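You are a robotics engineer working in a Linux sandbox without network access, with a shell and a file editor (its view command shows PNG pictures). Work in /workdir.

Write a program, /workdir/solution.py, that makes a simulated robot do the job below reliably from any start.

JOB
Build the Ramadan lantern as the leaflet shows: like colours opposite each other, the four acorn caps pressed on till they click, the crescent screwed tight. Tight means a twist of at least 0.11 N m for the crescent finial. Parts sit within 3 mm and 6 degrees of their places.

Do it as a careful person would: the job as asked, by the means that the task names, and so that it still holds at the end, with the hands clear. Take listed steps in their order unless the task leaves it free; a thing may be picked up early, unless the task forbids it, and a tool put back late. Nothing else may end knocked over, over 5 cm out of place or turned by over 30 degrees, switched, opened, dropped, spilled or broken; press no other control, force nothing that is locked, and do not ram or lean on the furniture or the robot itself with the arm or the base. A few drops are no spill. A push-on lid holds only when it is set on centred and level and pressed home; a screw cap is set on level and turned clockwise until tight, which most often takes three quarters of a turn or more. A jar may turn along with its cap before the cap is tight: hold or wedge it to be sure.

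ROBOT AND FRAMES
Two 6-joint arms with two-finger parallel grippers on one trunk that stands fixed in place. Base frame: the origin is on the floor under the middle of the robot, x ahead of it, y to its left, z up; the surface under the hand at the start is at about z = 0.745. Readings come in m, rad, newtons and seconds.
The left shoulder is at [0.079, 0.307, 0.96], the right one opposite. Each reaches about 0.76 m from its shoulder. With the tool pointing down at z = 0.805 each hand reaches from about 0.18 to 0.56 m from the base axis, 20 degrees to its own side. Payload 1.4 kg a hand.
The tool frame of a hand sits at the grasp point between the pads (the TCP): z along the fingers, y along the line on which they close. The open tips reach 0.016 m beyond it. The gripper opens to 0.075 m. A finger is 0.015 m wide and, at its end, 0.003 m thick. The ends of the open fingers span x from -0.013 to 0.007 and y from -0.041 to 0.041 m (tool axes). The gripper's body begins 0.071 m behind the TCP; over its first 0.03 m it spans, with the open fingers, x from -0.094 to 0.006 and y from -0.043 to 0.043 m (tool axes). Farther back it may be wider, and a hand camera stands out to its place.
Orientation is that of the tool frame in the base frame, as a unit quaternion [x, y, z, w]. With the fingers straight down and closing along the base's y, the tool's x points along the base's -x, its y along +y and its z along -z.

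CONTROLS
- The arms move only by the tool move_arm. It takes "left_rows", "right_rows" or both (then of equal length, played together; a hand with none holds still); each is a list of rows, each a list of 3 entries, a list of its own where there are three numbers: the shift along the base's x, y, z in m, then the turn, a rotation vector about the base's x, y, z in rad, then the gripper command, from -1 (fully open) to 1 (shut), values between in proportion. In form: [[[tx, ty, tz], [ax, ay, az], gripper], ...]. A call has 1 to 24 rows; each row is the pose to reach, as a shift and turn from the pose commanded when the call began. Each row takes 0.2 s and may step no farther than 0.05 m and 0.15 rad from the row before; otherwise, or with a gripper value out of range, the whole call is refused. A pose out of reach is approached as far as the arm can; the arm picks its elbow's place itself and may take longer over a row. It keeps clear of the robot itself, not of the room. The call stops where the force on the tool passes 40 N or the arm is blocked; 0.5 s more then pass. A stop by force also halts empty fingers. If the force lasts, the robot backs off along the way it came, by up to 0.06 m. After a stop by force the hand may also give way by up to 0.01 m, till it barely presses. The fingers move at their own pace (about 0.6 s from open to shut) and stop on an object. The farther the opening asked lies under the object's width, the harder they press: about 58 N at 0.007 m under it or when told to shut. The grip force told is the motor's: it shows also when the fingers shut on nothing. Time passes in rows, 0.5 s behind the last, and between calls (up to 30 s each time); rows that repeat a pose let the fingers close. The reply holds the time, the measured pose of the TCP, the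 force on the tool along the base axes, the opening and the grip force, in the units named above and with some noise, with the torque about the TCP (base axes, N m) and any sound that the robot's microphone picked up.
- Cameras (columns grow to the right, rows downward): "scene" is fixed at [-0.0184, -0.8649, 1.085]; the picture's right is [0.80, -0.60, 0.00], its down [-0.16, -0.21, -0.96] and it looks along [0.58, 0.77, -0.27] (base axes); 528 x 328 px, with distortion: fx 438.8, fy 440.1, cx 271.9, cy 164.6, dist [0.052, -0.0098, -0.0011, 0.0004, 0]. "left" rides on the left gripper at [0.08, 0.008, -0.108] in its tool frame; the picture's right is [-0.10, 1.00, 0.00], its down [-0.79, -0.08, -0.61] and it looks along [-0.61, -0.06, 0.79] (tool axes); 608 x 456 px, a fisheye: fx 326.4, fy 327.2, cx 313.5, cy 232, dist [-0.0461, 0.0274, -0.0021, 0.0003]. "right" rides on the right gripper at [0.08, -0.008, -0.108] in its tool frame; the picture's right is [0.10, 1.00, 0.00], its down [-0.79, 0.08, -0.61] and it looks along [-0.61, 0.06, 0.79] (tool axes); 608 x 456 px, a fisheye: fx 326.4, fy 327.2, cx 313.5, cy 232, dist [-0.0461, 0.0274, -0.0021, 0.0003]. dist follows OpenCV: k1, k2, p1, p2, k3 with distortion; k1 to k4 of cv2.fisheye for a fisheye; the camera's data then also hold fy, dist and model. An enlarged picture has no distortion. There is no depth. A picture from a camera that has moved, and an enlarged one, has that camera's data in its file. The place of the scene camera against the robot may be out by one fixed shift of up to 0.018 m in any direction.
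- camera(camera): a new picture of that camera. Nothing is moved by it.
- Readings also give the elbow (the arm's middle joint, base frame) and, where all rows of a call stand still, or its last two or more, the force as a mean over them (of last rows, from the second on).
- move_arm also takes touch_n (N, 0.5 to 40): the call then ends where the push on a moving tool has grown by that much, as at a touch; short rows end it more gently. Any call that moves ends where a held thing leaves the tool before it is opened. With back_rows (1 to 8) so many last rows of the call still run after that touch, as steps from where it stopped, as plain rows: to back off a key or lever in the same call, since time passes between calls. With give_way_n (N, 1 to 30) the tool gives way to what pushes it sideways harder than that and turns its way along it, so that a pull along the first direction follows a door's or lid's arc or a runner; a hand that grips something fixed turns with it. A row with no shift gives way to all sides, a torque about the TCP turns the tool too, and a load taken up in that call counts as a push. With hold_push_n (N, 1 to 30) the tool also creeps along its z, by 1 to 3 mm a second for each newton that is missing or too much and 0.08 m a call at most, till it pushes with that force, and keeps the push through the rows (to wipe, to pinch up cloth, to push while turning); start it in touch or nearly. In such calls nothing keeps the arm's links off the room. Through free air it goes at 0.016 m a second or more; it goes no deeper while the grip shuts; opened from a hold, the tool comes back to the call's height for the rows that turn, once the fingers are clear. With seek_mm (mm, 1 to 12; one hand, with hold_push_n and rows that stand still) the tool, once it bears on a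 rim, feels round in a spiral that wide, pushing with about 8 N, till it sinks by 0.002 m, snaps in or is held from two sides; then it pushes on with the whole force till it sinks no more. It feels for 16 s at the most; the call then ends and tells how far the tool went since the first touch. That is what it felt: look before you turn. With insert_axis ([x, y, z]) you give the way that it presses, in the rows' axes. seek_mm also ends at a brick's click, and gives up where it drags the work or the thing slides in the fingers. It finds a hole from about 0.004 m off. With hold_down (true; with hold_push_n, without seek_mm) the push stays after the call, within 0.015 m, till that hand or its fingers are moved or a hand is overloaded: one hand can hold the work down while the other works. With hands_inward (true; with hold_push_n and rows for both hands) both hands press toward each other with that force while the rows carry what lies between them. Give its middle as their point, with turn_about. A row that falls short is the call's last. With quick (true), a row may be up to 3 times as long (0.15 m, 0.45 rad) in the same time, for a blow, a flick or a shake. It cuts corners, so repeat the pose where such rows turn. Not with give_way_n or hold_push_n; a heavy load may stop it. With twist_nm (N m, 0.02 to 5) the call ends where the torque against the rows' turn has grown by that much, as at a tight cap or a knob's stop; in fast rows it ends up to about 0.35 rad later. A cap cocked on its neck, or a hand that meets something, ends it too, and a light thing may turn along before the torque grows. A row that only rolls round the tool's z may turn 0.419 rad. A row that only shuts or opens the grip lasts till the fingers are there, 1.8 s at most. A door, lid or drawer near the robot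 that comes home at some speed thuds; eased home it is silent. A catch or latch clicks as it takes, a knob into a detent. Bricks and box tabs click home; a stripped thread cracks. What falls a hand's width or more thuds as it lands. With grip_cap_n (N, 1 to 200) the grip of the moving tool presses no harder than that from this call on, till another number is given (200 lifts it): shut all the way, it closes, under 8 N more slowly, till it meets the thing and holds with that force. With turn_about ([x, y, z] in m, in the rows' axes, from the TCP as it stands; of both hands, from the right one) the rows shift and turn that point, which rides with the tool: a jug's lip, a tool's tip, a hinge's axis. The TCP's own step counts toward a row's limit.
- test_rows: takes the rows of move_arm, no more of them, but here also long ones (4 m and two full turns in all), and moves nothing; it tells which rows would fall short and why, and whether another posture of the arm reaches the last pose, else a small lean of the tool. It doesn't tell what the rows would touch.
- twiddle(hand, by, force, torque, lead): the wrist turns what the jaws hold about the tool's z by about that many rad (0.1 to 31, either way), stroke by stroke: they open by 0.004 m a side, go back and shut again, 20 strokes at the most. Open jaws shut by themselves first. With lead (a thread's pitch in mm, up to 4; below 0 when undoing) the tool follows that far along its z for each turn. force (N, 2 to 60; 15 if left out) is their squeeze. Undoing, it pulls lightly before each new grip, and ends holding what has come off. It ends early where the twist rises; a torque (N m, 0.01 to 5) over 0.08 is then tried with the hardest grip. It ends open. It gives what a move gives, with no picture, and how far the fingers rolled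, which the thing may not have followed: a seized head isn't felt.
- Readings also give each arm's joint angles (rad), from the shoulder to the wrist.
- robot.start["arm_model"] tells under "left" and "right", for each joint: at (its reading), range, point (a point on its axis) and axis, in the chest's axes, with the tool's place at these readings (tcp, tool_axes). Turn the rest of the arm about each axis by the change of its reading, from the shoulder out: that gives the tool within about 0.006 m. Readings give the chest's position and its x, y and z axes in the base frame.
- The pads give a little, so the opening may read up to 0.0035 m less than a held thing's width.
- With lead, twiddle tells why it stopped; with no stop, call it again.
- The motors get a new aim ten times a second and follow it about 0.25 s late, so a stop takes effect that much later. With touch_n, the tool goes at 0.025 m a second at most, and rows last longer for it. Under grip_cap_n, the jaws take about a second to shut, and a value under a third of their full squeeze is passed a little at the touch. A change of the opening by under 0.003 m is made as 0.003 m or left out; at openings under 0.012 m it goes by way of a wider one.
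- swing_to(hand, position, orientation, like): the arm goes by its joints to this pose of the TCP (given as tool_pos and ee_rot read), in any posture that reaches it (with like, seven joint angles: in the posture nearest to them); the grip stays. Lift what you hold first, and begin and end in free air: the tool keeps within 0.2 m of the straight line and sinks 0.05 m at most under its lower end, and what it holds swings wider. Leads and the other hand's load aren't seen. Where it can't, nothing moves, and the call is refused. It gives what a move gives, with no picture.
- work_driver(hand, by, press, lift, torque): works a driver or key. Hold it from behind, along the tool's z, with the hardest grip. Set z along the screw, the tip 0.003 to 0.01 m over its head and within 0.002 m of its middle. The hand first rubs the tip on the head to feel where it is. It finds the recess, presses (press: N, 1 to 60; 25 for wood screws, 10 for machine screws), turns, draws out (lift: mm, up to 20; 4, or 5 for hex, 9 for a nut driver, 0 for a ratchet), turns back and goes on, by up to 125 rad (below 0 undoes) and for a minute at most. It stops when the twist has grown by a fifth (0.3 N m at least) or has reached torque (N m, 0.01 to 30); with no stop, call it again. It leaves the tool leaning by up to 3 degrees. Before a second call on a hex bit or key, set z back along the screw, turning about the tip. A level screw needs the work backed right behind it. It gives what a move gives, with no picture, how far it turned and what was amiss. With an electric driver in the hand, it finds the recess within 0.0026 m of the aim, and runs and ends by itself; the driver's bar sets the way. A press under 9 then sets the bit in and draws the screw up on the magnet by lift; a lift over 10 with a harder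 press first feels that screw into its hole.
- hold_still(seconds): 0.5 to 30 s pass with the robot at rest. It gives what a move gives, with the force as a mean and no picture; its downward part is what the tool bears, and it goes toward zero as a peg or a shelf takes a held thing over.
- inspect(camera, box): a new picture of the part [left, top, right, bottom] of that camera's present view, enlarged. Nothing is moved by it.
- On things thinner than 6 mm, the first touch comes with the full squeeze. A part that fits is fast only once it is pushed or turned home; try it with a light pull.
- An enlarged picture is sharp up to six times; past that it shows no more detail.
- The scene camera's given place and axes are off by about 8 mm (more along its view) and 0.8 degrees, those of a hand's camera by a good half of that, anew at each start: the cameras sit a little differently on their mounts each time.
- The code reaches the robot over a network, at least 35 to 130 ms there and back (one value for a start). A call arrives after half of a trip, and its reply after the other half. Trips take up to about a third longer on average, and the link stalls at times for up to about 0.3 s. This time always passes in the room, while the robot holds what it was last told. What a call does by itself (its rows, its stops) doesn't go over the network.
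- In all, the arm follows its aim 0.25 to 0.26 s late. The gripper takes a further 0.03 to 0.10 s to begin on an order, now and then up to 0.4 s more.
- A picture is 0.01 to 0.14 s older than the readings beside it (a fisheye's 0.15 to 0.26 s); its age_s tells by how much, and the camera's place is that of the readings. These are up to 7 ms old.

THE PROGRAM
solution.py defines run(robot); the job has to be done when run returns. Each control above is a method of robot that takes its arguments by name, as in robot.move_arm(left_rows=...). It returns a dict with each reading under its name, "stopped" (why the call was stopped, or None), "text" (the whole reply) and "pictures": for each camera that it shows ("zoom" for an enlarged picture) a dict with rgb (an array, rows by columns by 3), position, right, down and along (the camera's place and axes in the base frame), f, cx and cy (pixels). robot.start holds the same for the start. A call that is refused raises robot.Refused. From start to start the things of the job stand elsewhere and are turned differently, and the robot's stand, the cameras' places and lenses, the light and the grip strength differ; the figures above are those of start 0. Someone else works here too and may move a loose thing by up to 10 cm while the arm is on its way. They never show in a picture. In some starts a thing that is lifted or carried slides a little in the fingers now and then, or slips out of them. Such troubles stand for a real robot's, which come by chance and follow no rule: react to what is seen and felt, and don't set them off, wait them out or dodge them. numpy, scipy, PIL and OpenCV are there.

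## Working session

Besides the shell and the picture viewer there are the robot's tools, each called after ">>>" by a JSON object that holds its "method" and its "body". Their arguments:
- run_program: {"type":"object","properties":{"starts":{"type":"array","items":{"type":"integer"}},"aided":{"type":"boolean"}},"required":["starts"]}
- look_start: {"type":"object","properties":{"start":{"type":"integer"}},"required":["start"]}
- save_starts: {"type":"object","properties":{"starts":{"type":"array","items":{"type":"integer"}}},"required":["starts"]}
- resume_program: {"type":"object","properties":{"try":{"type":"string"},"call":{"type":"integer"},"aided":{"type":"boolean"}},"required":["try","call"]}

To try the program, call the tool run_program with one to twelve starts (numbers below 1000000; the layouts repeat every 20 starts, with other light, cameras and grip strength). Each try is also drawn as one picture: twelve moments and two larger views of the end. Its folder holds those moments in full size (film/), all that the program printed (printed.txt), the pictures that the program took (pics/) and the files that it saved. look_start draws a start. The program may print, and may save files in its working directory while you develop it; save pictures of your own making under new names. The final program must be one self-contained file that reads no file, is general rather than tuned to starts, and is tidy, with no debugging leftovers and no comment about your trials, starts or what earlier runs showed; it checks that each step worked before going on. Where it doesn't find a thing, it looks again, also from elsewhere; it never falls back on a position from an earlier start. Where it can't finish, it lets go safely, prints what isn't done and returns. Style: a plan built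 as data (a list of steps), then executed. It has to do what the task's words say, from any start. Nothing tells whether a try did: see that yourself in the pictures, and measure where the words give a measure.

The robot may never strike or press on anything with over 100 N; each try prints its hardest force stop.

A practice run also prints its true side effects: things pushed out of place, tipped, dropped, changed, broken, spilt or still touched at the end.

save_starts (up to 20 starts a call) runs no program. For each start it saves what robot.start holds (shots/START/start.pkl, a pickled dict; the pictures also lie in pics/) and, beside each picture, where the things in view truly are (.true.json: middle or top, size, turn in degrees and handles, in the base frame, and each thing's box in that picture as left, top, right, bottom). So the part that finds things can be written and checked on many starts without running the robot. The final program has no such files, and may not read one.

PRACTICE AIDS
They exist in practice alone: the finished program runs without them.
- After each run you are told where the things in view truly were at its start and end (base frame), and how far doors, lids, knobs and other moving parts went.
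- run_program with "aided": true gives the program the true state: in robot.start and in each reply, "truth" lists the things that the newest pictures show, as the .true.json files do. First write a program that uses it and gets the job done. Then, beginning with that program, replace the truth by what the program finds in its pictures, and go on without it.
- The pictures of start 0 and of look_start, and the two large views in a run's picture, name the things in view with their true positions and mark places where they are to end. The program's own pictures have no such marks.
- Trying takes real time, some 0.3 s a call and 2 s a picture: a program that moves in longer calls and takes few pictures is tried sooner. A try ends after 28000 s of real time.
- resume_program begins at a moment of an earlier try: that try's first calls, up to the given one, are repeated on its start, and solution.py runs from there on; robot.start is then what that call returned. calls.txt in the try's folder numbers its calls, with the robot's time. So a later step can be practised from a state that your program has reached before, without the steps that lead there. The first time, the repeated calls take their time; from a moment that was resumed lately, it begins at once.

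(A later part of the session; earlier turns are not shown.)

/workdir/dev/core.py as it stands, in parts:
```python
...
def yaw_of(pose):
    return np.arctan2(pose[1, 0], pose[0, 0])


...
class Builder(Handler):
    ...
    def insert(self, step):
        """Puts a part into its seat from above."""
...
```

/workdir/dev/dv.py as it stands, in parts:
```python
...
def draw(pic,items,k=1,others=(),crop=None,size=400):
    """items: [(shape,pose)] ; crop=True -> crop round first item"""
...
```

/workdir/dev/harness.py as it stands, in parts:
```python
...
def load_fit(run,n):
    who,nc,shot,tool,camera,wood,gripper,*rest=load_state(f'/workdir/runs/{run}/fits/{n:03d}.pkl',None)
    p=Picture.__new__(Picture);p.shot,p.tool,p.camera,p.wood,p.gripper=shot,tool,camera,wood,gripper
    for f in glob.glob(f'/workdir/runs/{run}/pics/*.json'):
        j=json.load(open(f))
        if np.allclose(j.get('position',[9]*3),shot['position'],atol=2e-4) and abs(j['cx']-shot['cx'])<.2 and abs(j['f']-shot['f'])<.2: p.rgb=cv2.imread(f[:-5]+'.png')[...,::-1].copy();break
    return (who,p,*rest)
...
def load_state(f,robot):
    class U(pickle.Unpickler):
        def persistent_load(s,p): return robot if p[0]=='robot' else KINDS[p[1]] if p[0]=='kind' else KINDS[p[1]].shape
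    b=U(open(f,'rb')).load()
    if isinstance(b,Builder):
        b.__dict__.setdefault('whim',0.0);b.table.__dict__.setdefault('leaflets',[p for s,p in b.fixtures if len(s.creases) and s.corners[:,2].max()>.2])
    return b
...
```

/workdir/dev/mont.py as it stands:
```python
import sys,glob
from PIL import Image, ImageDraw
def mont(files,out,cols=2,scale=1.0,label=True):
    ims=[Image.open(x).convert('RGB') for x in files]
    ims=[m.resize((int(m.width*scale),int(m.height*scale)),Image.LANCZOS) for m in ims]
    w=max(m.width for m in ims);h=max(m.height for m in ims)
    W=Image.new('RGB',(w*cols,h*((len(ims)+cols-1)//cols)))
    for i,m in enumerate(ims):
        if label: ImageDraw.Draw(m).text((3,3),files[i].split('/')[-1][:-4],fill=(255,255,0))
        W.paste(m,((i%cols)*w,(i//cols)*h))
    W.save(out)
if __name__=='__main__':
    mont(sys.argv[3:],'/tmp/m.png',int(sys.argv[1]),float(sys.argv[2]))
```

```bash
cd /workdir && cat src/00_head.py src/10_kin.py; cat dev/harness.py
```

```text
"""Builds the Ramadan lantern with both arms, guided by the hand cameras.

The job is the list PLAN at the end of this file. Poses are 4 x 4 matrices in metres; the sizes of
the parts and of the gripper are written in millimetres. A part's frame has its origin in the middle
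of its underside and z upward, as the part sits in the finished lantern.
"""
import itertools
from contextlib import contextmanager, suppress
from dataclasses import dataclass, field, replace
from functools import cached_property

import cv2
import numpy as np
from scipy import ndimage
from scipy.spatial import ConvexHull, cKDTree
from scipy.spatial.transform import Rotation

MM = 1e-3
DEG = np.pi / 180
TABLE_Z = 0.745
X, Y, Z = range(3)


class Trouble(Exception):
    """A step did not come out as it should."""


class Lost(Trouble):
    """A thing is not where it was thought to be."""


class NoWay(Trouble):
    """A hand cannot get to a place."""


# ---------------------------------------------------------------------------- geometry

def unit(vectors):
    vectors = np.asarray(vectors, float)
    return vectors / (np.linalg.norm(vectors, axis=-1, keepdims=True) + 1e-12)


def shift(x=0.0, y=0.0, z=0.0):
    """Pose(s) that only translate."""
    offset = np.stack(np.broadcast_arrays(x, y, z), -1)
    pose = np.tile(np.eye(4), offset.shape[:-1] + (1, 1))
    pose[..., :3, 3] = offset
    return pose


def turn(axis, angle):
    """Pose(s) that only rotate, about a coordinate axis."""
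    angle = np.asarray(angle, float)
    i, j = (axis + 1) % 3, (axis + 2) % 3
    pose = np.tile(np.eye(4), angle.shape + (1, 1))
    pose[..., i, i] = pose[..., j, j] = np.cos(angle)
    pose[..., j, i] = np.sin(angle)
    pose[..., i, j] = -np.sin(angle)
    return pose


def inverse(pose):
    return np.linalg.inv(pose)


def apply(pose, points):
    return points @ pose[:3, :3].T + pose[:3, 3]


def nudged(pose, change):
    """The pose shifted by change[:3] and turned about its own origin by change[3:], in outer axes."""
    result = pose.copy()
    result[:3, 3] += change[:3]
    result[:3, :3] = Rotation.from_rotvec(change[3:]).as_matrix() @ pose[:3, :3]
    return result


def difference(pose, origin):
    """The change(s) that nudge origin into pose."""
    spin = pose[..., :3, :3] @ np.swapaxes(origin[..., :3, :3], -1, -2)
    return np.concatenate([pose[..., :3, 3] - origin[..., :3, 3], Rotation.from_matrix(spin).as_rotvec()], -1)


def between(start, end, count):
    """Evenly spaced poses on the straight way from start (left out) to end."""
    change = difference(end, start)
    return np.array([nudged(start, change * i / count) for i in range(1, count + 1)])


def tool_frame(heading, tilt=0.0, lean=0.0):
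    """Tool orientation(s): fingers down, tilted toward the heading; the camera is on the side opposite to it."""
    return turn(Z, heading) @ turn(X, lean) @ turn(Y, np.pi - np.asarray(tilt))


def yaw_of(pose):
    return np.arctan2(pose[1, 0], pose[0, 0])


def wrapped(angle, period=2 * np.pi):
    return (angle + period / 2) % period - period / 2
# ---------------------------------------------------------------------------- kinematics

SHOULDER_X, SHOULDER_Y, SHOULDER_Z = 0.06, 0.3, 0.96
JOINT_AXES = (Z, Y, Y, Y, X, Z)
LINKS = ((0.02, 0, 0), (0, 0, 0.264), (-0.06, 0, 0.245), (0, 0, 0.074), (0, 0, 0), (0.044, 0, 0.1663))
JOINT_LOW = np.array([-1.9, -1.536, 0.035, -1.536, -1.536, -2.06])
JOINT_HIGH = np.array([1.9, 2.06, 3.05, 1.536, 1.536, 2.06])
JOINT_MIDDLE = np.array([0.0, 0.5, 1.5, 1.0, 0.0, 0.0])
JOINT_STIFFNESS = np.array([80.0, 80.0, 80.0, 10.0, 10.0, 10.0])
LINK_MASSES = ((1, 1.25, (0, 0, 0.132)), (2, 0.9, (-0.05, 0, 0.125)), (3, 0.45, (0, 0, 0.055)),
               (4, 0.35, (0, 0, 0.005)), (5, 0.46, (0.012, 0, 0.099)))


def joint_frames(joints):
    """The frames behind each of the six joints, and the tool's, relative to the shoulder."""
    frames, pose = [], np.eye(4)
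    for index, (axis, link) in enumerate(zip(JOINT_AXES, LINKS)):
        frames.append(pose @ turn(axis, joints[..., index]))
        pose = frames[-1] @ shift(*link)
    return frames + [pose]


def solve_joints(tool):
    """Joint angles for tool pose(s) relative to the shoulder; NaN where the arm is too short."""
    wrist = (tool @ shift(*-np.array(LINKS[5])))[..., :3, 3]
    swing = np.arctan2(wrist[..., 1], wrist[..., 0])
    local = turn(Z, -swing) @ tool
    pitch = np.arctan2(local[..., 0, 2], local[..., 2, 2]) % (2 * np.pi)
    out = np.hypot(wrist[..., 0], wrist[..., 1]) - LINKS[0][0] - LINKS[3][2] * np.sin(pitch)
    up = wrist[..., 2] - LINKS[3][2] * np.cos(pitch)
    upper, fore = LINKS[1][2], np.linalg.norm(LINKS[2])
    cosine = (out ** 2 + up ** 2 - upper ** 2 - fore ** 2) / (2 * upper * fore)
    bend = np.arccos(np.where(np.abs(cosine) < 1, cosine, np.nan))
    lift = np.arctan2(out, up) - np.arctan2(fore * np.sin(bend), upper + fore * np.cos(bend))
    elbow = bend - np.arctan2(LINKS[2][0], LINKS[2][2])
    return np.stack([swing, lift, elbow, pitch - lift - elbow, -np.arcsin(local[..., 1, 2].clip(-1, 1)),
                     np.arctan2(local[..., 1, 0], local[..., 1, 1])], -1)


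def joint_room(joints):
    """How far (rad) postures are from a joint limit or a stretched elbow; negative if out of reach."""
    room = np.minimum(joints - JOINT_LOW, JOINT_HIGH - joints).min(-1)
    return np.nan_to_num(np.minimum(room, 0.5 * (joints[..., 2] - 0.55)), nan=-1.0)


def gravity_torques(joints):
    frames = joint_frames(joints)
    torques = np.zeros(joints.shape)
    for link, mass, centre in LINK_MASSES:
        place = (frames[link] @ shift(*centre))[..., :3, 3]
        for j in range(link + 1):
            lever, axis = place - frames[j][..., :3, 3], frames[j][..., :3, JOINT_AXES[j]]
            torques[..., j] += 9.81 * mass * (axis[..., 0] * lever[..., 1] - axis[..., 1] * lever[..., 0])
    return torques


def strain_for(joints, force, point):
    """How far the commands have to pass the joints for a point of the tool to push with that force."""
    *frames, tool = joint_frames(joints)
    place = (tool @ shift(*point))[..., :3, 3]
    levers = [np.cross(frame[..., :3, axis], place - frame[..., :3, 3]) for frame, axis in zip(frames, JOINT_AXES)]
    return np.stack([(lever * force).sum(-1) for lever in levers], -1) / JOINT_STIFFNESS


class ArmModel:
    """Where the tool and its camera truly are, given the motors' readings.

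    The rows of `errors` are the joints' zero offsets, gain errors, play and sag under torque, the
    misplacement of the arm's stand and that of the camera on the hand.
    """
    USUAL = 1e-3 * np.array([[0, 0, 0, 0, 0, 0], [0, -5.7, -5.3, -3.6, 3.8, -0.3], [3.0, 2.4, 3.3, 1.0, 4.9, 2.8],
                             [0, 1.0, 0.7, 4.0, -2.2, 0], [0, 0, 0, 0, 0, 0], [0, 0, 0, 0, 0, 0]])
    SPREAD = 1e-3 * np.array([[35, 35, 35, 35, 35, 35], [1.5, 2.5, 3, 2, 2, 0.7], [0.5, 2, 2, 1, 0.8, 0.7],
                              [0.5, 0.8, 0.8, 2.4, 1.8, 1.7], [25, 25, 2.5, 8, 6, 40], [3.6, 3.6, 4.2, 5.5, 5.5, 5.5]])
    PLAY_TORQUE = 0.17

    def __init__(self, shoulder, nominal_mount, errors=USUAL):
        self.shoulder, self.nominal_mount, self.errors = shoulder, nominal_mount, errors
        self.stand = nudged(shoulder, errors[4])
        self.mount = nudged(nominal_mount, errors[5])

    def with_errors(self, errors):
        return ArmModel(self.shoulder, self.nominal_mount, errors)

    def joint_errors(self, joints, strain=0.0):
        offset, gain, play, sag = self.errors[:4]
        torque = gravity_torques(joints) + JOINT_STIFFNESS * strain
        return offset + gain * (joints - JOINT_MIDDLE) - play * np.tanh(torque / self.PLAY_TORQUE) - sag * torque

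    def tool(self, joints, strain=0.0):
        """The true tool pose; strain is the commanded joint angles less the measured ones."""
        return self.stand @ joint_frames(joints + self.joint_errors(joints, strain))[-1]

    def frames(self, joints):
        """Roughly where the frames behind the joints and that of the tool are."""
        return self.stand @ np.array(joint_frames(joints + self.errors[0]))

    def joints(self, tool):
        """The readings at which the tool truly has the given pose(s)."""
        true = solve_joints(inverse(self.stand) @ tool)
        return true - self.joint_errors(true - self.errors[0])

    def room(self, tool):
        """Roughly how much room the joints have at the given pose(s) of the tool."""
        return joint_room(solve_joints(inverse(self.stand) @ tool) - self.errors[0])
"""dev harness: logs, overlays, state pickles for resume"""
import sys; sys.path.insert(0,'/workdir/dev')
from dv import *
import core, os, traceback
LOG=None;NOW=[0.0];CALLS=[]
def log(*a):
    global LOG
    if LOG is None: LOG=open('log.txt','a')
    print('%6.1f'%NOW[0],*a,file=LOG,flush=True)
class Rec:
    def __init__(s,r): s._r=r;s.start=r.start;s.Refused=r.Refused;NOW[0]=r.start.get('t',0)
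    def __getattr__(s,n):
        f=getattr(s._r,n)
        def g(**k):
            try: r=f(**k)
            except s.Refused as e: log('REFUSED',n,e);raise
            NOW[0]=r.get('t',NOW[0]);NC[0]+=1
            std=('stopped','text','t','pictures','arm_model','truth','chest position','chest axes')
            ex={a:b for a,b in r.items() if a not in std and not a.startswith(('left_','right_')) and 'joints allow' not in a}
            if n not in('camera','inspect') and (r.get('stopped') or ex): log('  !',n,r.get('stopped'),ex)
            return r
        return g
def mmdeg(d): return np.round(np.r_[d[:3]*1e3,np.degrees(d[3:])],1).tolist()
NF=[0];FITS=[]
_fit=core.fit_shape
def name_of(shape):
    for k in (BASE,)+LARGEST_FIRST:
        if k.shape is shape or (len(k.shape.creases)==len(shape.creases) and len(k.shape.blocks)==len(shape.blocks)): return k.name.split()[-1]
    return 'lantern'
def note_fit(who,f,picture,shape,guess,others,extra=''):
    d=difference(f.pose,guess)
    if who in('check_hold','watch_hold'): T=inverse(picture.tool);d=difference(T@f.pose,T@guess)
    log('   fit%03d'%NF[0],who,name_of(shape),'q%.2f n%d s%.1f'%(f.quality,f.count,f.surprise),mmdeg(d),extra)
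    os.makedirs('fits',exist_ok=True)
    cv2.imwrite('fits/%03d.jpg'%NF[0],label(draw(picture,[(shape,f.pose)],others=others),'%d %s %s %.2f'%(NF[0],who,name_of(shape),f.quality))[...,::-1])
def fit_logged(picture,shape,guess,root,others=(),colour=None,tries=3):
    f=_fit(picture,shape,guess,root,others,colour,tries);FITS.append((f,picture,shape,guess,others));del FITS[:-40]
    return f
core.fit_shape=fit_logged
_lk=core.likeliest
def lk(picture,shape,guess,roots,others=(),colour=None,drops=()):
    n0=[e[0] for e in FITS]
    f=_lk(picture,shape,guess,roots,others,colour,drops);who=sys._getframe(1).f_code.co_name;NF[0]+=1
    new=[e[0] for e in FITS if not any(e[0] is x for x in n0)];near=new[0]
    note_fit(who,f,picture,shape,guess,others,('FAR ' if f is not near else '')+' '.join('%.2f'%x.quality for x in new))
    keep(who,picture,shape,guess,roots,others,colour)
    return f
core.likeliest=lk
def keep(who,p,*rest):
    os.makedirs('fits',exist_ok=True)
    P(open('fits/%03d.pkl'%NF[0],'wb')).dump((who,NC[0],{k:v for k,v in p.shot.items() if k!='rgb'},p.tool,p.camera,p.wood,p.gripper)+rest)
def load_fit(run,n):
    who,nc,shot,tool,camera,wood,gripper,*rest=load_state(f'/workdir/runs/{run}/fits/{n:03d}.pkl',None)
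    p=Picture.__new__(Picture);p.shot,p.tool,p.camera,p.wood,p.gripper=shot,tool,camera,wood,gripper
    for f in glob.glob(f'/workdir/runs/{run}/pics/*.json'):
        j=json.load(open(f))
        if np.allclose(j.get('position',[9]*3),shot['position'],atol=2e-4) and abs(j['cx']-shot['cx'])<.2 and abs(j['f']-shot['f'])<.2: p.rgb=cv2.imread(f[:-5]+'.png')[...,::-1].copy();break
    return (who,p,*rest)
_ex=Bench.examine
def ex(s,arm,kind,pose,others,anew=False):
    del FITS[:]
    try: return _ex(s,arm,kind,pose,others,anew)
    finally:
        if FITS: f,p,sh,g,o=max(FITS,key=lambda e:e[0].merit());NF[0]+=1;note_fit('examine',f,p,sh,pose,o);keep('examine',p,kind,pose,o)
Bench.examine=ex
NC=[0]
_play=Arm.play
def play(s,commands,**o):
    r=_play(s,commands,**o);R=s.reply
    CALLS.append((NOW[0],s.name,s.command,s.joints,s.lag,R[s.name+'_ft_force'],R[s.name+'_moment'],s.width))
    who=[sys._getframe(i).f_code.co_name for i in (1,2,3,4,5)]
    if 'travel' not in who:
        w=[x for x in who if x not in('shake_through','glide','follow')][0]
        sw=strain_for(s.joints,UP,s.weight_at);wt=s.weight-(sw@(s.joints-s.goal+s.lag-USUAL_LAG))/(sw@sw)
        log('     %-11s n%-2d off'%(w,len(commands)),mmdeg(difference(s.tool,s.aim)),'z %.1f'%(s.tool[2,3]*1e3-745),'F',R[s.name+'_ft_force'],'w %.1f'%(s.width*1e3),('M %s'%R[s.name+'_moment'] if w in('twist','stroke','relax') else ''),'W %.2f'%wt if s.weight and w=='settle' else '')
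    return r
Arm.play=play
def wrap(cls,name,fmt):
    f=getattr(cls,name)
    def g(s,*a,**k):
        log(' >',name,fmt(s,*a,**k));return f(s,*a,**k)
    setattr(cls,name,g)
def tl(T): return 'tilt %.0f head %.0f'%(np.degrees(np.arctan2(-T[2,0],-T[2,2])),np.degrees(np.arctan2(-T[0,1],T[1,1])))
wrap(Handler,'put_down',lambda s,arm,p:f'{p[0][:3,3]}')
wrap(Builder,'drag',lambda s,t,p:f'{t.arm.name} {t.pose[:2,3]} {np.degrees(yaw_of(t.pose)):.0f} -> {drawn(t.pose,p)[0][:2,3]} {np.degrees(yaw_of(drawn(t.pose,p)[0])):.0f}')
_ts=Bench.take_stock;NS=[0]
def ts(s,survey):
    NS[0]+=1;P(open('survey%d.pkl'%NS[0],'wb')).dump(([(p.shot,p.joints,p.strain,p.wood,p.tool,p.camera) for p in survey.pictures],s.lantern,s.built))
    _ts(s,survey);log(' stock',s.lantern[:2,3],[(t.kind.name.split()[-1],*np.round(t.middle[:2]*1e3).astype(int).tolist())+(('lying',) if t.pose[2,2]<.9 and t.kind not in (CAP,CRESCENT) else ()) for t in s.loose])
Bench.take_stock=ts
KINDS={k.name:k for k in (BASE,LEAFLET)+LARGEST_FIRST}
class P(pickle.Pickler):
    def persistent_id(s,o):
        if isinstance(o,Rec): return ('robot',)
        if isinstance(o,Kind): return ('kind',o.name)
        if isinstance(o,Shape):
            for n,k in KINDS.items():
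                if k.shape is o: return ('shape',n)
def load_state(f,robot):
    class U(pickle.Unpickler):
        def persistent_load(s,p): return robot if p[0]=='robot' else KINDS[p[1]] if p[0]=='kind' else KINDS[p[1]].shape
    b=U(open(f,'rb')).load()
    if isinstance(b,Builder):
        b.__dict__.setdefault('whim',0.0);b.table.__dict__.setdefault('leaflets',[p for s,p in b.fixtures if len(s.creases) and s.corners[:,2].max()>.2])
    return b
core.print=lambda *a:(log('SAID',*a),print(*a))
_carry=Handler.carry
def carry(s,arm,*a):
    r=_carry(s,arm,*a);log(' > carry',tl(arm.aim),'room %.2f'%joint_room(arm.goal));return r
Handler.carry=carry
wrap(Handler,'grasp',lambda s,th,d,take:f'{th.kind.name} {take.arm.name} at {th.middle} {tl(take.tool)} cost {take.cost:.2f}')
wrap(Handler,'clasp',lambda s,h,k,_:f'{k.name} {h.arm.name} {tl(h.tool)} cost {h.cost:.2f} yaw {np.degrees(yaw_of(inverse(s.lantern)@h.pose)):.0f} z {h.pose[2,3]*1e3-745:.1f}')
_sp=Builder.stands_on_pin
def sp(s,step):
    r=_sp(s,step)
    if r is not None: log(' > on pin',mmdeg(difference(r,step.seat)))
    return r
Builder.stands_on_pin=sp
def dev_run(robot,resume=None,until=99,strict=True,hook=None):
    robot=Rec(robot);first=0
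    if isinstance(resume,list):
        t=robot.start['t'];c=[(abs(float(l.split()[0])-t),f,int(l.split()[2])) for f in [f'/workdir/runs/{r}/log.txt' for r in resume] for l in open(f) if l.split()[1:2]==['STEP']]
        _,f,n=min(c);resume=f.split('/')[-2]+'/state%02d.pkl'%n;print('resuming',resume)
    if resume:
        b=load_state('/workdir/runs/'+resume,robot);first=int(resume[-6:-4])
        for a in b.arms: a.note(robot.start)
    else: b=Builder(robot)
    if hook: hook(b)
    try:
        for i,step in list(enumerate(PLAN))[first:until]:
            P(open('state%02d.pkl'%i,'wb')).dump(b);log('STEP',i,step.text);t0=time.process_time()
            if strict: step.action(b,step)
            else: b.carry_out(step)
        i+=1;P(open('state%02d.pkl'%i,'wb')).dump(b);log('STEP',i,'end');print('done')
        if i==len(PLAN): b.stand_back()
    except Trouble as e:
        log('TROUBLE',e);print('step',i,step.text,':',e)
    finally: pickle.dump(CALLS,open('calls.pkl','wb'))
    return b
def load_pics(run,n=1):
    L,lantern,built=load_state(f'/workdir/runs/{run}/survey{n}.pkl',None);out=[]
    for shot,joints,strain,wood,tool,camera in L:
        p=Picture.__new__(Picture);p.shot,p.joints,p.strain,p.wood,p.tool,p.camera=shot,joints,strain,wood,tool,camera;p.rgb=np.asarray(shot['rgb']);p.gripper=gripper_shape(NARROW_GAP,camera=False);out.append(p)
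    return out,lantern,built
```

```bash
cd /workdir && grep -n -E "STEP|SAID|stock|> grasp|examine cap|grasp cap" runs/031_start30/log.txt | awk 'length>220{$0=substr($0,1,220)}1' | tail -50
```

```text
404:1124.5    fit143 examine cap q0.85 n87 s1.8 [18.9, -5.4, -2.8, 3.3, 0.2, 173.5] 
405:1124.5  > grasp acorn cap right at [ 0.424 -0.35   0.755] tilt -2 head -28 cost 0.69
406:1129.0    fit144 grasp cap q0.84 n86 s1.2 [-4.8, -0.4, -0.0, -0.3, -0.5, -1.7] FAR 0.23 0.84
422:1168.0    fit146 examine cap q0.85 n129 s1.1 [1.2, -1.7, 0.0, -0.2, 90.1, -1.0] 
423:1168.0  > grasp acorn cap right at [ 0.391 -0.232  0.756] tilt -14 head -91 cost 0.80
424:1172.1    fit147 grasp cap q0.80 n131 s2.1 [-1.4, 0.9, -0.5, -0.0, -0.0, 0.6] 0.80 0.81
445:1216.7    fit154 examine cap q0.79 n77 s0.8 [0.9, -1.2, -3.3, -0.5, 0.5, -0.0] 
460:1241.8 STEP 15 press acorn cap 3 onto its rod
461:1250.7    fit157 examine cap q0.79 n82 s1.7 [-11.8, 11.6, -2.2, 0.1, 0.4, 151.9] 
462:1250.7  > grasp acorn cap right at [ 0.657 -0.213  0.75 ] tilt -30 head 134 cost 3.30
463:1255.2    fit158 grasp cap q0.81 n92 s3.9 [3.1, 2.2, 0.2, -4.2, 1.3, -0.9] 0.81 0.81
464:1255.2 SAID While trying to press acorn cap 3 onto its rod: a pose is out of the right arm's reach
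467:1262.9    fit159 examine cap q0.85 n77 s2.6 [-14.6, 11.7, -2.7, 2.9, 4.6, 172.4] 
468:1262.9  > grasp acorn cap right at [ 0.47  -0.309  0.755] tilt 1 head -48 cost 0.81
469:1272.4    fit160 grasp cap q0.80 n127 s1.7 [0.7, -1.6, 0.0, 0.2, -0.3, -0.0] 0.80 0.81
483:1304.3    fit162 examine cap q0.79 n129 s1.3 [1.1, 0.8, 0.7, 0.8, 88.6, 0.1] 
484:1304.3  > grasp acorn cap right at [ 0.389 -0.3    0.756] tilt -15 head 90 cost 1.01
485:1307.8    fit163 grasp cap q0.85 n131 s1.5 [-1.3, -0.7, 0.2, -0.2, 0.2, 0.0] 0.85 0.86
503:1347.2    fit170 examine cap q0.82 n79 s0.9 [-1.4, -3.0, -1.8, -0.5, -1.0, 0.1] 
506:1352.6    fit173 examine cap q0.83 n79 s0.4 [1.5, 0.9, 0.2, -0.3, -0.2, 0.0] 
507:1352.6  > grasp acorn cap left at [0.296 0.018 0.868] tilt -0 head 30 cost 0.68
508:1356.2    fit174 grasp cap q0.71 n62 s1.3 [-0.5, -0.7, -0.6, 1.2, 1.6, -0.3] 0.71 0.74
526:1390.0    fit181 examine cap q0.71 n79 s0.6 [0.2, 1.0, -1.7, 1.9, 2.8, 0.4] 
542:1417.7 STEP 16 press acorn cap 4 onto its rod
543:1425.4    fit184 examine cap q0.80 n127 s0.6 [-0.2, -1.6, 1.1, 3.6, -2.3, -0.5] 
544:1425.4  > grasp acorn cap right at [ 0.66  -0.213  0.752] tilt -31 head 133 cost 2.24
545:1431.6    fit185 grasp cap q0.79 n93 s4.8 [2.8, 3.7, 0.4, -0.1, -0.5, 0.5] 0.79 0.82
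550:1443.1 SAID While trying to press acorn cap 4 onto its rod: a pose is out of the right arm's reach
553:1452.1    fit186 examine cap q0.82 n131 s3.0 [-6.4, -5.4, -1.0, 2.1, -0.9, -0.6] 
554:1452.1  > grasp acorn cap right at [ 0.656 -0.215  0.751] tilt -31 head 133 cost 1.58
555:1458.8    fit187 grasp cap q0.84 n93 s2.0 [5.3, 3.8, 1.8, -1.2, -1.1, 0.9] FAR 0.19 0.84
560:1470.1 SAID While trying to press acorn cap 4 onto its rod: a pose is out of the right arm's reach
563:1476.7    fit188 examine cap q0.78 n114 s2.1 [-4.7, -4.3, -3.6, -2.6, 0.4, -1.9] 
564:1476.7 SAID While trying to press acorn cap 4 onto its rod: the acorn cap cannot be got at
565:1482.3    fit189 examine cap q0.83 n91 s2.5 [3.3, 1.0, -0.8, -10.2, -5.3, -19.6] 
566:1482.3 SAID While trying to press acorn cap 4 onto its rod: the acorn cap cannot be got at
567:1487.0    fit190 examine cap q0.84 n121 s1.3 [-3.1, -1.5, 2.3, 12.7, 6.3, 20.5] 
568:1487.0  > grasp acorn cap right at [ 0.657 -0.216  0.751] tilt -31 head 133 cost 2.48
569:1493.4    fit191 grasp cap q0.84 n93 s1.8 [4.1, 4.9, 1.2, -0.7, -0.6, 0.9] FAR 0.18 0.84
575:1507.2 SAID While trying to press acorn cap 4 onto its rod: a pose is out of the right arm's reach
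578:1515.3    fit192 examine cap q0.81 n129 s1.4 [-4.3, -5.6, -0.6, 0.4, 1.4, -1.2] 
579:1515.3  > grasp acorn cap right at [ 0.657 -0.216  0.751] tilt -31 head 132 cost 2.56
580:1521.3    fit193 grasp cap q0.84 n94 s2.1 [5.0, 5.9, 0.9, -0.8, -0.7, 1.1] FAR 0.19 0.84
586:1535.4 SAID While trying to press acorn cap 4 onto its rod: a pose is out of the right arm's reach
589:1544.1    fit194 examine cap q0.82 n123 s1.2 [-3.6, -4.9, -0.9, 0.6, 0.6, -1.0] 
590:1544.1  > grasp acorn cap right at [ 0.658 -0.216  0.752] tilt -31 head 132 cost 3.16
591:1551.0    fit195 grasp cap q0.84 n93 s1.6 [3.1, 5.2, 0.4, -0.6, -0.5, 1.0] FAR 0.20 0.84
598:1567.4 SAID While trying to press acorn cap 4 onto its rod: a pose is out of the right arm's reach
601:1575.2    fit196 examine cap q0.86 n91 s3.0 [-0.7, -3.7, -3.9, -13.4, -8.2, -23.6] 
602:1575.2 SAID While trying to press acorn cap 4 onto its rod: the acorn cap cannot be got at
```

```bash
cd /workdir && for r in 37 31; do echo == $r; grep -n -E "STEP 1[3-9]|SAID|> grasp acorn|examine cap|grasp cap" runs/031_start$r/log.txt | awk 'length>170{$0=substr($0,1,170)}1' | tail -52; done
```

```text
== 37
331: 983.0    fit117 examine cap q0.89 n129 s0.9 [0.8, 3.2, -1.2, -0.3, -0.8, -1.0] 
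332: 983.0  > grasp acorn cap right at [ 0.392 -0.146  0.756] tilt -9 head -22 cost 0.83
333: 988.7    fit118 grasp cap q0.88 n131 s1.5 [-0.7, -1.6, 0.6, -0.0, 0.2, 0.1] 0.88 0.88
357:1040.2    fit125 examine cap q0.84 n79 s1.4 [-3.0, 4.7, -0.0, 1.5, -1.6, -0.5] 
360:1046.4    fit128 examine cap q0.84 n80 s0.8 [2.6, -2.0, 0.3, 1.0, -2.0, 0.2] 
361:1046.4  > grasp acorn cap left at [ 0.368 -0.015  0.865] tilt -1 head -121 cost 0.81
362:1055.4    fit129 grasp cap q0.74 n63 s3.2 [-1.3, -2.7, 1.4, 0.5, -2.1, 0.8] 0.74 0.49
383:1099.1    fit136 examine cap q0.81 n76 s1.1 [3.0, 2.3, -3.2, 1.2, -0.8, 0.1] 
399:1125.8 STEP 14 press acorn cap 2 onto its rod
400:1133.8    fit139 examine cap q0.85 n133 s0.5 [-2.1, 0.0, 0.2, -0.1, 0.6, -3.4] 
401:1133.8  > grasp acorn cap right at [ 0.397 -0.222  0.758] tilt 39 head 13 cost 0.76
402:1139.2    fit140 grasp cap q0.66 n67 s1.6 [1.3, -0.1, 0.3, 0.2, -0.2, -0.7] 0.66 0.72
422:1180.8    fit147 examine cap q0.80 n73 s1.1 [-0.9, 2.1, -4.4, 2.1, -2.0, -0.1] 
440:1213.7 STEP 15 press acorn cap 3 onto its rod
441:1219.1    fit150 examine cap q0.88 n94 s1.2 [-10.7, 13.5, -1.4, -1.6, 3.3, 161.0] 
442:1219.1  > grasp acorn cap right at [ 0.429 -0.324  0.756] tilt -13 head -60 cost 0.65
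443:1223.6    fit151 grasp cap q0.81 n131 s1.7 [0.1, -0.8, 1.9, 2.0, -0.2, 0.4] 0.81 0.80
465:1275.3    fit158 examine cap q0.81 n79 s0.8 [-1.5, -2.4, 1.7, -1.3, -1.0, 0.3] 
468:1280.9    fit161 examine cap q0.86 n71 s0.4 [0.7, -0.2, -1.6, 0.1, -1.2, 0.1] 
469:1280.9  > grasp acorn cap left at [0.298 0.024 0.866] tilt 2 head 1 cost 0.71
470:1284.9    fit162 grasp cap q0.63 n63 s3.0 [-1.0, 0.9, 1.4, 2.1, 1.4, 1.0] 0.63 0.76
491:1325.7    fit169 examine cap q0.81 n81 s0.5 [-0.1, 0.8, -2.5, 0.5, 0.4, 0.0] 
508:1355.8 STEP 16 press acorn cap 4 onto its rod
509:1362.8    fit172 examine cap q0.72 n127 s2.9 [1.2, -0.6, -3.4, 1.0, -4.2, -9.1] 
510:1362.8 SAID While trying to press acorn cap 4 onto its rod: the acorn cap cannot be got at
511:1367.6    fit173 examine cap q0.70 n133 s2.2 [-1.2, 0.1, 0.1, -0.7, 4.3, -0.1] 
512:1367.6 SAID While trying to press acorn cap 4 onto its rod: the acorn cap cannot be got at
513:1371.9    fit174 examine cap q0.61 n131 s2.2 [1.1, 0.1, 0.1, -0.4, -0.1, 0.3] 
514:1371.9 SAID While trying to press acorn cap 4 onto its rod: the acorn cap cannot be got at
515:1377.7    fit175 examine cap q0.76 n131 s2.1 [-0.2, 0.3, 0.0, 0.4, 0.2, -0.3] 
516:1377.7 SAID While trying to press acorn cap 4 onto its rod: the acorn cap cannot be got at
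517:1382.4    fit176 examine cap q0.82 n131 s2.2 [-0.8, -0.2, -0.1, 0.1, -0.1, -0.0] 
518:1382.4 SAID While trying to press acorn cap 4 onto its rod: the acorn cap cannot be got at
519:1386.7    fit177 examine cap q0.72 n131 s1.1 [0.8, 0.1, 1.5, -0.1, -0.0, -0.1] 
520:1386.7  > grasp acorn cap right at [ 0.609 -0.301  0.756] tilt -0 head 96 cost 2.43
521:1391.2    fit178 grasp cap q0.88 n127 s1.5 [-0.4, 1.1, -0.6, 0.2, -0.0, 0.4] 0.88 0.87
528:1407.8 SAID While trying to press acorn cap 4 onto its rod: something is in the fingers' way
533:1499.7    fit180 examine cap q0.79 n133 s1.6 [-9.6, -9.2, -2.4, -0.0, -0.2, -89.3] 
534:1499.7  > grasp acorn cap right at [ 0.608 -0.302  0.755] tilt -0 head 96 cost 4.06
535:1504.0    fit181 grasp cap q0.90 n129 s0.9 [0.5, -0.1, -0.8, 0.2, -0.0, 0.1] 0.90 0.90
544:1524.6 SAID While trying to press acorn cap 4 onto its rod: the fingers missed the acorn cap
550:1619.1    fit183 examine cap q0.86 n131 s1.8 [3.6, -3.1, 2.0, 1.9, -0.4, 12.0] 
551:1619.1  > grasp acorn cap right at [ 0.662 -0.308  0.755] tilt 36 head 25 cost 3.39
552:1625.0    fit184 grasp cap q0.76 n113 s3.6 [-2.8, 1.1, -1.1, -0.3, -0.0, -0.0] 0.76 0.76
570:1666.4    fit186 examine cap q0.87 n129 s0.7 [-2.4, -2.4, -0.7, 44.3, -78.5, 0.6] 
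571:1666.4  > grasp acorn cap right at [ 0.367 -0.191  0.757] tilt -14 head -60 cost 0.83
572:1670.0    fit187 grasp cap q0.79 n133 s0.8 [0.7, -0.2, -0.2, 0.1, -0.0, -0.2] 0.79 0.79
593:1718.6    fit194 examine cap q0.84 n75 s1.1 [1.0, -4.0, -1.0, 0.7, 0.5, -0.0] 
610:1752.4 STEP 17 set the dome into the collar
639:1810.0 STEP 18 screw the crescent onto the dome
773:2196.0 SAID While trying to screw the crescent onto the dome: the lantern is not where it was
995:2947.7 STEP 19 end
== 31
384: 970.2  > grasp acorn cap left at [0.43  0.086 0.867] tilt -40 head 85 cost 1.07
385: 976.0    fit140 grasp cap q0.75 n69 s2.1 [-1.7, -0.3, 0.7, -2.6, 13.3, 12.9] 0.75 0.80
406:1015.6    fit147 examine cap q0.37 n58 s2.2 [-3.1, -3.0, -8.3, 5.1, 4.5, -3.9] 
408:1020.9    fit149 examine cap q0.43 n37 s2.7 [3.6, -0.4, -8.9, -14.4, -0.6, -0.8] 
409:1020.9 SAID While trying to press acorn cap 1 onto its rod: the acorn cap is not where it was
412:1105.3    fit151 examine cap q0.84 n133 s1.5 [0.8, -0.5, -2.1, -0.1, 0.9, -24.4] 
413:1105.3  > grasp acorn cap right at [ 0.418 -0.186  0.755] tilt -1 head 49 cost 1.21
414:1111.7    fit152 grasp cap q0.79 n83 s1.9 [1.3, 1.2, 0.5, -0.1, -0.1, 0.2] 0.79 0.79
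430:1147.9    fit154 examine cap q0.83 n91 s2.8 [0.0, 3.0, -4.0, 85.9, -24.8, -5.0] 
431:1147.9  > grasp acorn cap right at [ 0.31  -0.09   0.751] tilt -8 head 161 cost 1.71
432:1154.2    fit155 grasp cap q0.69 n91 s2.3 [-0.8, -1.7, 0.9, 0.2, 2.2, -12.5] FAR 0.48 0.69
452:1199.4    fit162 examine cap q0.86 n79 s0.6 [-0.6, -1.5, -1.4, 1.3, 0.5, -0.1] 
455:1203.6    fit165 examine cap q0.86 n79 s0.9 [1.2, 1.1, 0.8, 0.1, 0.2, 0.0] 
456:1203.6  > grasp acorn cap left at [0.372 0.02  0.866] tilt 10 head -110 cost 0.80
457:1208.8    fit166 grasp cap q0.76 n67 s1.5 [0.3, 0.1, 0.8, 0.6, -0.6, 0.1] 0.76 0.77
477:1245.9    fit173 examine cap q0.84 n81 s0.5 [0.3, -0.8, -1.8, 1.1, 0.1, -0.0] 
493:1272.2 STEP 14 press acorn cap 2 onto its rod
494:1279.0    fit176 examine cap q0.83 n114 s2.4 [-14.1, -8.6, -3.5, -0.2, -4.4, 167.8] 
495:1279.0  > grasp acorn cap right at [ 0.481 -0.243  0.754] tilt 0 head -63 cost 2.20
496:1283.7    fit177 grasp cap q0.86 n114 s1.4 [0.2, -0.5, 1.4, -0.8, -0.2, 0.2] 0.86 0.86
513:1322.1    fit179 examine cap q0.83 n133 s0.7 [1.1, -0.4, -0.8, 140.9, -85.9, -1.3] 
514:1322.1  > grasp acorn cap right at [ 0.31  -0.09   0.752] tilt -14 head 147 cost 0.64
515:1327.4    fit180 grasp cap q0.83 n133 s1.1 [-0.7, -0.7, 0.5, 0.2, -0.1, -0.4] 0.83 0.83
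533:1367.7    fit187 examine cap q0.88 n68 s1.3 [2.0, -4.3, -3.0, -2.0, -0.2, -0.1] 
551:1400.8 STEP 15 press acorn cap 3 onto its rod
552:1409.5    fit190 examine cap q0.85 n89 s1.3 [-5.1, 19.7, -2.1, 0.0, -2.9, -175.1] 
553:1409.5  > grasp acorn cap right at [ 0.438 -0.304  0.756] tilt 22 head -70 cost 1.80
554:1415.3    fit191 grasp cap q0.78 n119 s2.6 [-1.7, -2.2, 1.5, 0.4, 0.5, -0.1] 0.78 0.78
569:1448.2    fit193 examine cap q0.86 n131 s1.2 [-0.8, -0.1, 0.5, 90.7, -0.5, 0.3] 
570:1448.2  > grasp acorn cap right at [ 0.376 -0.368  0.754] tilt -20 head 0 cost 0.69
571:1452.0    fit194 grasp cap q0.81 n112 s1.6 [-1.1, -0.3, -0.7, -0.2, -0.1, -0.3] 0.81 0.81
591:1497.0    fit201 examine cap q0.82 n77 s0.5 [1.9, -0.3, 0.1, -0.7, -1.2, -0.0] 
609:1532.0 STEP 16 press acorn cap 4 onto its rod
610:1537.2    fit204 examine cap q0.79 n114 s2.0 [-0.5, -1.0, -3.4, 2.2, 3.9, 6.8] 
611:1537.2 SAID While trying to press acorn cap 4 onto its rod: the acorn cap cannot be got at
612:1542.3    fit205 examine cap q0.82 n91 s0.3 [1.0, -0.1, 3.5, -1.7, -3.1, -0.2] 
613:1542.3  > grasp acorn cap left at [0.393 0.153 0.753] tilt -30 head 79 cost 2.94
614:1546.3    fit206 grasp cap q0.81 n94 s1.9 [0.5, -1.2, 1.0, 0.0, 0.6, 0.3] 0.81 0.83
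621:1562.3 SAID While trying to press acorn cap 4 onto its rod: the fingers missed the acorn cap
627:1660.5    fit208 examine cap q0.81 n131 s1.4 [1.6, 1.5, 0.5, 1.0, 1.0, 14.0] 
628:1660.5  > grasp acorn cap left at [0.414 0.142 0.753] tilt -21 head -4 cost 3.73
629:1667.3    fit209 grasp cap q0.80 n80 s1.5 [-0.6, -1.2, 0.2, 0.1, 0.2, -0.3] 0.80 0.83
643:1700.3    fit211 examine cap q0.80 n131 s0.4 [-1.9, -0.7, -1.3, 0.6, -89.7, -0.8] 
644:1700.3  > grasp acorn cap left at [0.39  0.339 0.758] tilt -19 head 90 cost 0.95
645:1705.0    fit212 grasp cap q0.77 n110 s1.4 [1.2, -0.0, 0.2, 0.1, 0.1, 0.4] 0.77 0.77
666:1751.2    fit219 examine cap q0.89 n80 s0.6 [1.2, -0.7, -2.5, -0.8, 0.1, -0.0] 
682:1781.2 STEP 17 set the dome into the collar
708:1831.0 STEP 18 screw the crescent onto the dome
751:1938.7 SAID While trying to screw the crescent onto the dome: the lantern is not where it was
801:2167.9 SAID While trying to screw the crescent onto the dome: the lantern is not where it was
993:2888.1 SAID While trying to screw the crescent onto the dome: the lantern is not where it was
1036:3053.2 STEP 19 end
```

```bash
cd /workdir && rm -f /tmp/m.png && python3 dev/mont.py 3 0.55 runs/031_start37/fits/172.jpg runs/031_start37/fits/178.jpg runs/031_start37/fits/183.jpg runs/031_start31/fits/204.jpg runs/031_start31/fits/206.jpg runs/031_start30/fits/185.jpg; sed -n 520,545p runs/031_start37/log.txt | cut -c1-200; sed -n 613,622p runs/031_start31/log.txt | cut -c1-200; sed -n 545,551p runs/031_start30/log.txt | cut -c1-200
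```

```text
1386.7  > grasp acorn cap right at [ 0.609 -0.301  0.756] tilt -0 head 96 cost 2.43
1391.2    fit178 grasp cap q0.88 n127 s1.5 [-0.4, 1.1, -0.6, 0.2, -0.0, 0.4] 0.88 0.87
1394.8      settle      n13 off [-1.7, -0.9, 1.5, -0.0, 0.1, -0.0] z 41.6 F [-6.1, 0.4, -0.2] w 28.1  
1397.4      settle      n10 off [0.8, 2.1, 2.2, -0.1, -0.3, 0.2] z 42.3 F [-1.8, -0.6, 0.2] w 28.1  
1400.0      settle      n10 off [-1.7, 1.1, -1.2, 0.2, 0.1, -0.2] z 38.9 F [2.7, 0.2, 0.0] w 28.1  
1403.0      reach_down  n12 off [4.0, 2.7, 9.4, -0.1, -1.2, 0.3] z 33.5 F [-0.9, 0.3, 3.3] w 28.1  
1405.4      reach_down  n9  off [4.2, 2.1, 9.4, -0.1, -1.3, 0.1] z 33.5 F [-0.8, 0.4, 1.6] w 28.1  
1407.8      reach_down  n9  off [4.4, 0.5, 9.6, -0.1, -1.2, 0.1] z 33.6 F [-7.8, -0.7, 1.8] w 28.1  
1407.8 SAID While trying to press acorn cap 4 onto its rod: something is in the fingers' way
1408.6      relax       n1  off [0.2, -0.4, 0.7, 0.0, -0.1, -0.0] z 34.1 F [-0.8, 0.3, -1.2] w 28.1 M [0.01, 0.0, 0.02] 
1410.7      withdraw    n8  off [-1.2, 2.5, -5.5, -0.0, 0.6, 0.3] z 63.2 F [0.4, 0.1, 0.8] w 28.1  
1484.7    fit179 examine lantern q0.69 n1265 s0.7 [0.0, -0.7, 0.4, -0.2, -0.0, -0.2] 
1484.7  stock [0.352 0.037] [('dome', 493, -243), ('crescent', 561, -228), ('cap', 609, -303)]
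1499.7    fit180 examine cap q0.79 n133 s1.6 [-9.6, -9.2, -2.4, -0.0, -0.2, -89.3] 
1499.7  > grasp acorn cap right at [ 0.608 -0.302  0.755] tilt -0 head 96 cost 4.06
1504.0    fit181 grasp cap q0.90 n129 s0.9 [0.5, -0.1, -0.8, 0.2, -0.0, 0.1] 0.90 0.90
1507.5      settle      n13 off [1.9, 3.8, 5.7, 0.1, -0.5, 0.3] z 44.8 F [2.5, 0.0, 1.5] w 28.1  
1510.1      settle      n10 off [2.5, -0.9, 3.6, 0.2, -0.5, -0.2] z 42.8 F [-9.6, 0.2, 0.3] w 28.1  
1512.7      settle      n10 off [-0.9, 0.9, -0.9, 0.0, 0.5, 0.3] z 38.3 F [3.8, 0.4, -0.4] w 28.1  
1515.7      reach_down  n12 off [-1.0, -1.2, 3.1, -0.0, -0.0, -0.3] z 26.3 F [-2.9, 0.7, 1.4] w 28.1  
1518.1      reach_down  n9  off [-0.7, -1.4, 3.0, -0.3, -0.0, -0.2] z 26.2 F [0.2, -0.5, 1.4] w 28.1  
1520.5      reach_down  n9  off [-0.8, 1.1, 3.0, -0.3, -0.0, -0.1] z 26.1 F [-7.8, -0.2, 1.3] w 28.1  
1522.8      grasp       n9  off [-0.5, -3.1, 2.9, -0.3, 0.1, -0.4] z 26.1 F [-10.3, 0.7, 2.7] w 28.1  
1524.6      set_gap     n2  off [3.2, -1.0, 9.4, -0.2, -1.0, -1.1] z 32.6 F [-3.8, 0.2, 1.8] w 0.0  
1524.6 SAID While trying to press acorn cap 4 onto its rod: the fingers missed the acorn cap
1525.4      relax       n1  off [0.2, 2.5, 0.5, -0.1, -0.1, 0.1] z 32.7 F [1.9, -0.8, -1.1] w 0.0 M [0.04, -0.07, 0.04] 
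1542.3  > grasp acorn cap left at [0.393 0.153 0.753] tilt -30 head 79 cost 2.94
1546.3    fit206 grasp cap q0.81 n94 s1.9 [0.5, -1.2, 1.0, 0.0, 0.6, 0.3] 0.81 0.83
1549.8      settle      n13 off [0.2, 0.4, 0.7, 0.1, 0.1, -0.1] z 35.8 F [-1.2, 0.0, 0.1] w 33.2  
1552.8      reach_down  n12 off [2.9, 0.1, 9.7, -1.8, 0.0, 0.6] z 28.9 F [2.4, 2.5, 3.4] w 33.2  
1555.2      reach_down  n9  off [3.5, 0.2, 9.1, -1.7, 0.1, 0.7] z 28.3 F [1.0, 2.2, 1.9] w 33.2  
1557.6      reach_down  n9  off [3.4, 0.1, 8.9, -1.5, 0.0, 0.7] z 28.1 F [-1.1, 1.6, 4.3] w 33.2  
1561.0      grasp       n14 off [14.6, -1.7, 9.7, -1.8, -2.5, 1.0] z 29.2 F [1.9, 1.0, 2.3] w 33.2  
1562.3      set_gap     n2  off [8.4, 0.8, 5.3, -1.0, -1.2, 0.9] z 24.8 F [1.3, 0.6, 0.8] w 0.0  
1562.3 SAID While trying to press acorn cap 4 onto its rod: the fingers missed the acorn cap
1563.1      relax       n1  off [1.5, 1.8, -0.0, -0.1, -0.0, 0.5] z 24.5 F [0.5, -0.1, 0.8] w 0.0 M [0.01, 0.02, 0.0] 
1431.6    fit185 grasp cap q0.79 n93 s4.8 [2.8, 3.7, 0.4, -0.1, -0.5, 0.5] 0.79 0.82
1435.2      settle      n13 off [-1.3, 0.5, -1.1, 0.0, 0.2, 0.0] z 32.3 F [-4.6, -1.8, -0.2] w 28.6  
1438.4      reach_down  n12 off [3.2, 1.9, 5.8, 0.1, -1.2, 0.1] z 23.2 F [7.1, 3.8, -0.7] w 28.6  
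1440.7      reach_down  n9  off [3.0, 2.0, 6.8, 0.1, -1.0, 0.0] z 24.1 F [3.9, 1.5, -0.1] w 28.6  
1443.1      reach_down  n9  off [4.4, 1.4, 5.0, 0.3, -1.4, -0.0] z 22.3 F [8.0, 3.1, -0.5] w 28.6  
1443.1 SAID While trying to press acorn cap 4 onto its rod: a pose is out of the right arm's reach
1443.9      relax       n1  off [-0.6, 1.9, -0.5, -0.1, -0.0, 0.1] z 21.5 F [-5.2, -1.6, 1.5] w 28.2 M [0.05, 0.02, -0.01] 
```

View /tmp/m.png

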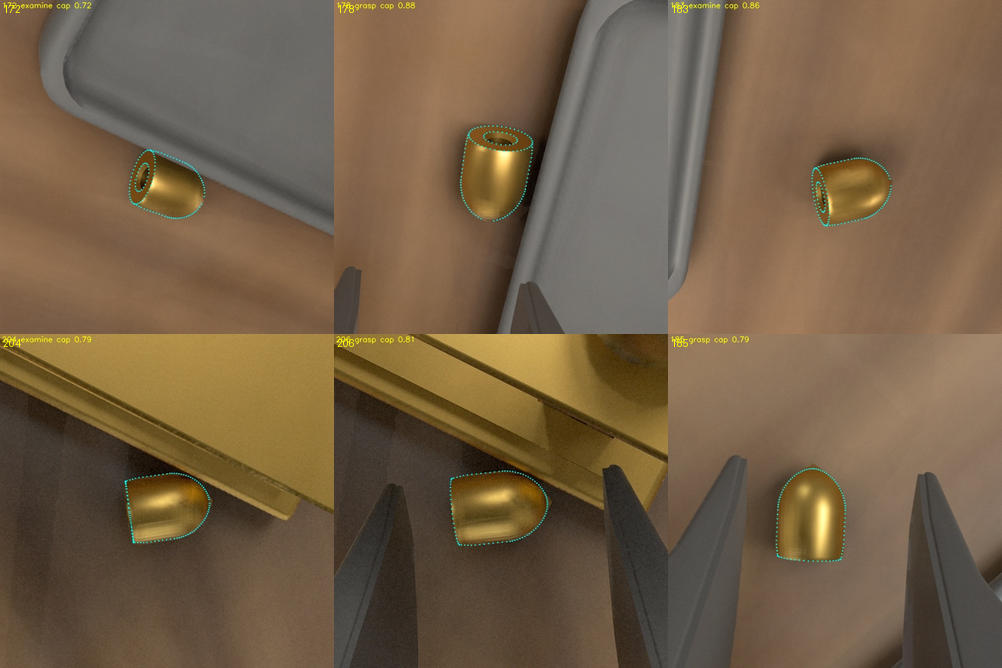

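```bash
cd /workdir && export OMP_NUM_THREADS=1 OPENBLAS_NUM_THREADS=1 && grep -n -A12 "^def tray_shape" src/20_shapes.py; grep -n -A22 "^def fingers_shape" src/20_shapes.py; grep -n -B1 -A8 "^def cap_shape" src/20_shapes.py; grep -n "^def " dev/dv.py; cat > /tmp/a.py <<'E'
import sys; sys.path.insert(0,'/workdir/dev')
from harness import *
for r in sorted(glob.glob('/workdir/runs/031_start*')):
    b=load_state(r+'/state01.pkl',None)
    print(r[-2:],[ (np.round(p[:2,3]*1e3).tolist(),round(np.degrees(yaw_of(p)),1),np.round(2*h*1e3).tolist()) for p,h in b.table.trays])
b=load_state('/workdir/runs/031_start37/state16.pkl',None)
ims=[]
for n in (172,178,181,183):
    who,p,*rest=load_fit('031_start37',n)
    ims.append(draw(p,b.table.rims))
cv2.imwrite('/tmp/m.png',cv2.resize(np.hstack(ims),None,fx=.55,fy=.55)[...,::-1])
E
python3 /tmp/a.py
```

```text
245:def tray_shape(half_x, half_y):
246-    """The rim of a tray."""
247-    shape = Shape()
248-    for sign in (1, -1):
249-        shape.slab(sign * rectangle(half_x - 9, half_x, -half_y, half_y), 0, 11)
250-        shape.slab(sign * rectangle(-half_x, half_x, half_y - 9, half_y), 0, 11)
251-    return shape
252-
253-
254-def leaflet_shape(half=210.0, height=297.0, lean=28.0):
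255-    """The leaflet leans back from its lower edge, which runs along y."""
256-    return Shape(8).add(Shape(8).prism(rectangle(0, 3, -half, half), 0, height), turn(Y, lean * DEG))
257-
287:def fingers_shape(gap):
288-    shape = Shape()
289-    for side, finger in FINGERS.items():
290-        shape.add(finger, shift(y=side * gap / 2))
291-    return shape
292-
293-
294-def gripper_shape(gap, camera=True):
295-    shape = fingers_shape(gap).add(PALM)
296-    if not camera:
297-        del shape.blocks[-2:]
298-    return shape
215-
216:def cap_shape():
217-    shape = Shape(1.5).turned([(7.05, 0), (7.42, 2.8), (7.42, 10.5)]).domed(7.42, 10.5, 19.45, 1.85)
218-    shape.spacing = 1.0
219-    return shape.circle(7.05, 0, -1, rim=True).circle(3.7, 0, -1)
220-
221-
222-def dome_shape():
223-    shape = Shape().prism(square(24.75), 0.5, 9).prism(square(29), 9, 11)
224-    shape.turned([(19.5, 11), (23.4, 15.5), (26.2, 21.5), (26.2, 27.5), (24.6, 33.5), (22.1, 39.5), (18.4, 45.5), (9.6, 54.5)])
6:def bright(rgb,g=0.7): return (255*(rgb/255.)**g).astype(np.uint8)
7:def draw(pic,items,k=1,others=(),crop=None,size=400):
18:def label(im,t):
20:def sheet(ims,cols=3,scale=1,out='/tmp/m.png'):
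25:def true_things(s):
30:def true_pose(t): return shift(t['centre'][0],t['centre'][1],t['foot_top_z'][0])@turn(Z,t['yaw']*DEG)
34:def load_survey(f,calibrated=True):
46:def dims_of(make): return {k:v.default for k,v in _insp.signature(make).parameters.items()}
47:def refine(make,groups,free,d=None,noise=spread(.3,.3,.1,.1),root=spread(2,2,2,2),iters=4,prior=1.0,search=(0.5,0,0),verbose=True):
72:def ortho(pics,z=TABLE_Z,box=(.15,.95,-.7,.7),cell=.002):
23 [([387.0, 234.0], np.float64(88.7), [317.0, 298.0]), ([391.0, -363.0], np.float64(0.8), [299.0, 319.0])]
25 [([451.0, -365.0], np.float64(4.1), [299.0, 321.0]), ([462.0, 228.0], np.float64(88.8), [316.0, 297.0])]
30 [([472.0, -250.0], np.float64(87.2), [317.0, 297.0]), ([499.0, 370.0], np.float64(85.4), [320.0, 298.0])]
31 [([492.0, -166.0], np.float64(90.0), [312.0, 297.0]), ([495.0, 420.0], np.float64(1.5), [299.0, 321.0])]
33 [([398.0, -151.0], np.float64(2.2), [300.0, 317.0]), ([397.0, 424.0], np.float64(1.4), [299.0, 321.0])]
34 [([388.0, -204.0], np.float64(1.9), [301.0, 317.0]), ([396.0, 372.0], np.float64(90.0), [315.0, 297.0])]
35 [([435.0, -261.0], np.float64(88.0), [318.0, 299.0]), ([444.0, 316.0], np.float64(90.0), [318.0, 297.0])]
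36 [([378.0, -232.0], np.float64(6.3), [301.0, 321.0]), ([402.0, 361.0], np.float64(88.5), [320.0, 298.0])]
37 [([431.0, 383.0], np.float64(2.0), [298.0, 320.0]), ([455.0, -199.0], np.float64(2.4), [305.0, 317.0])]
38 [([426.0, -382.0], np.float64(90.0), [318.0, 297.0]), ([452.0, 216.0], np.float64(87.1), [316.0, 298.0])]
39 [([449.0, -181.0], np.float64(3.9), [300.0, 318.0]), ([447.0, 436.0], np.float64(90.0), [318.0, 297.0])]
40 [([429.0, -376.0], np.float64(90.0), [318.0, 297.0]), ([438.0, 217.0], np.float64(0.0), [291.0, 318.0])]
```

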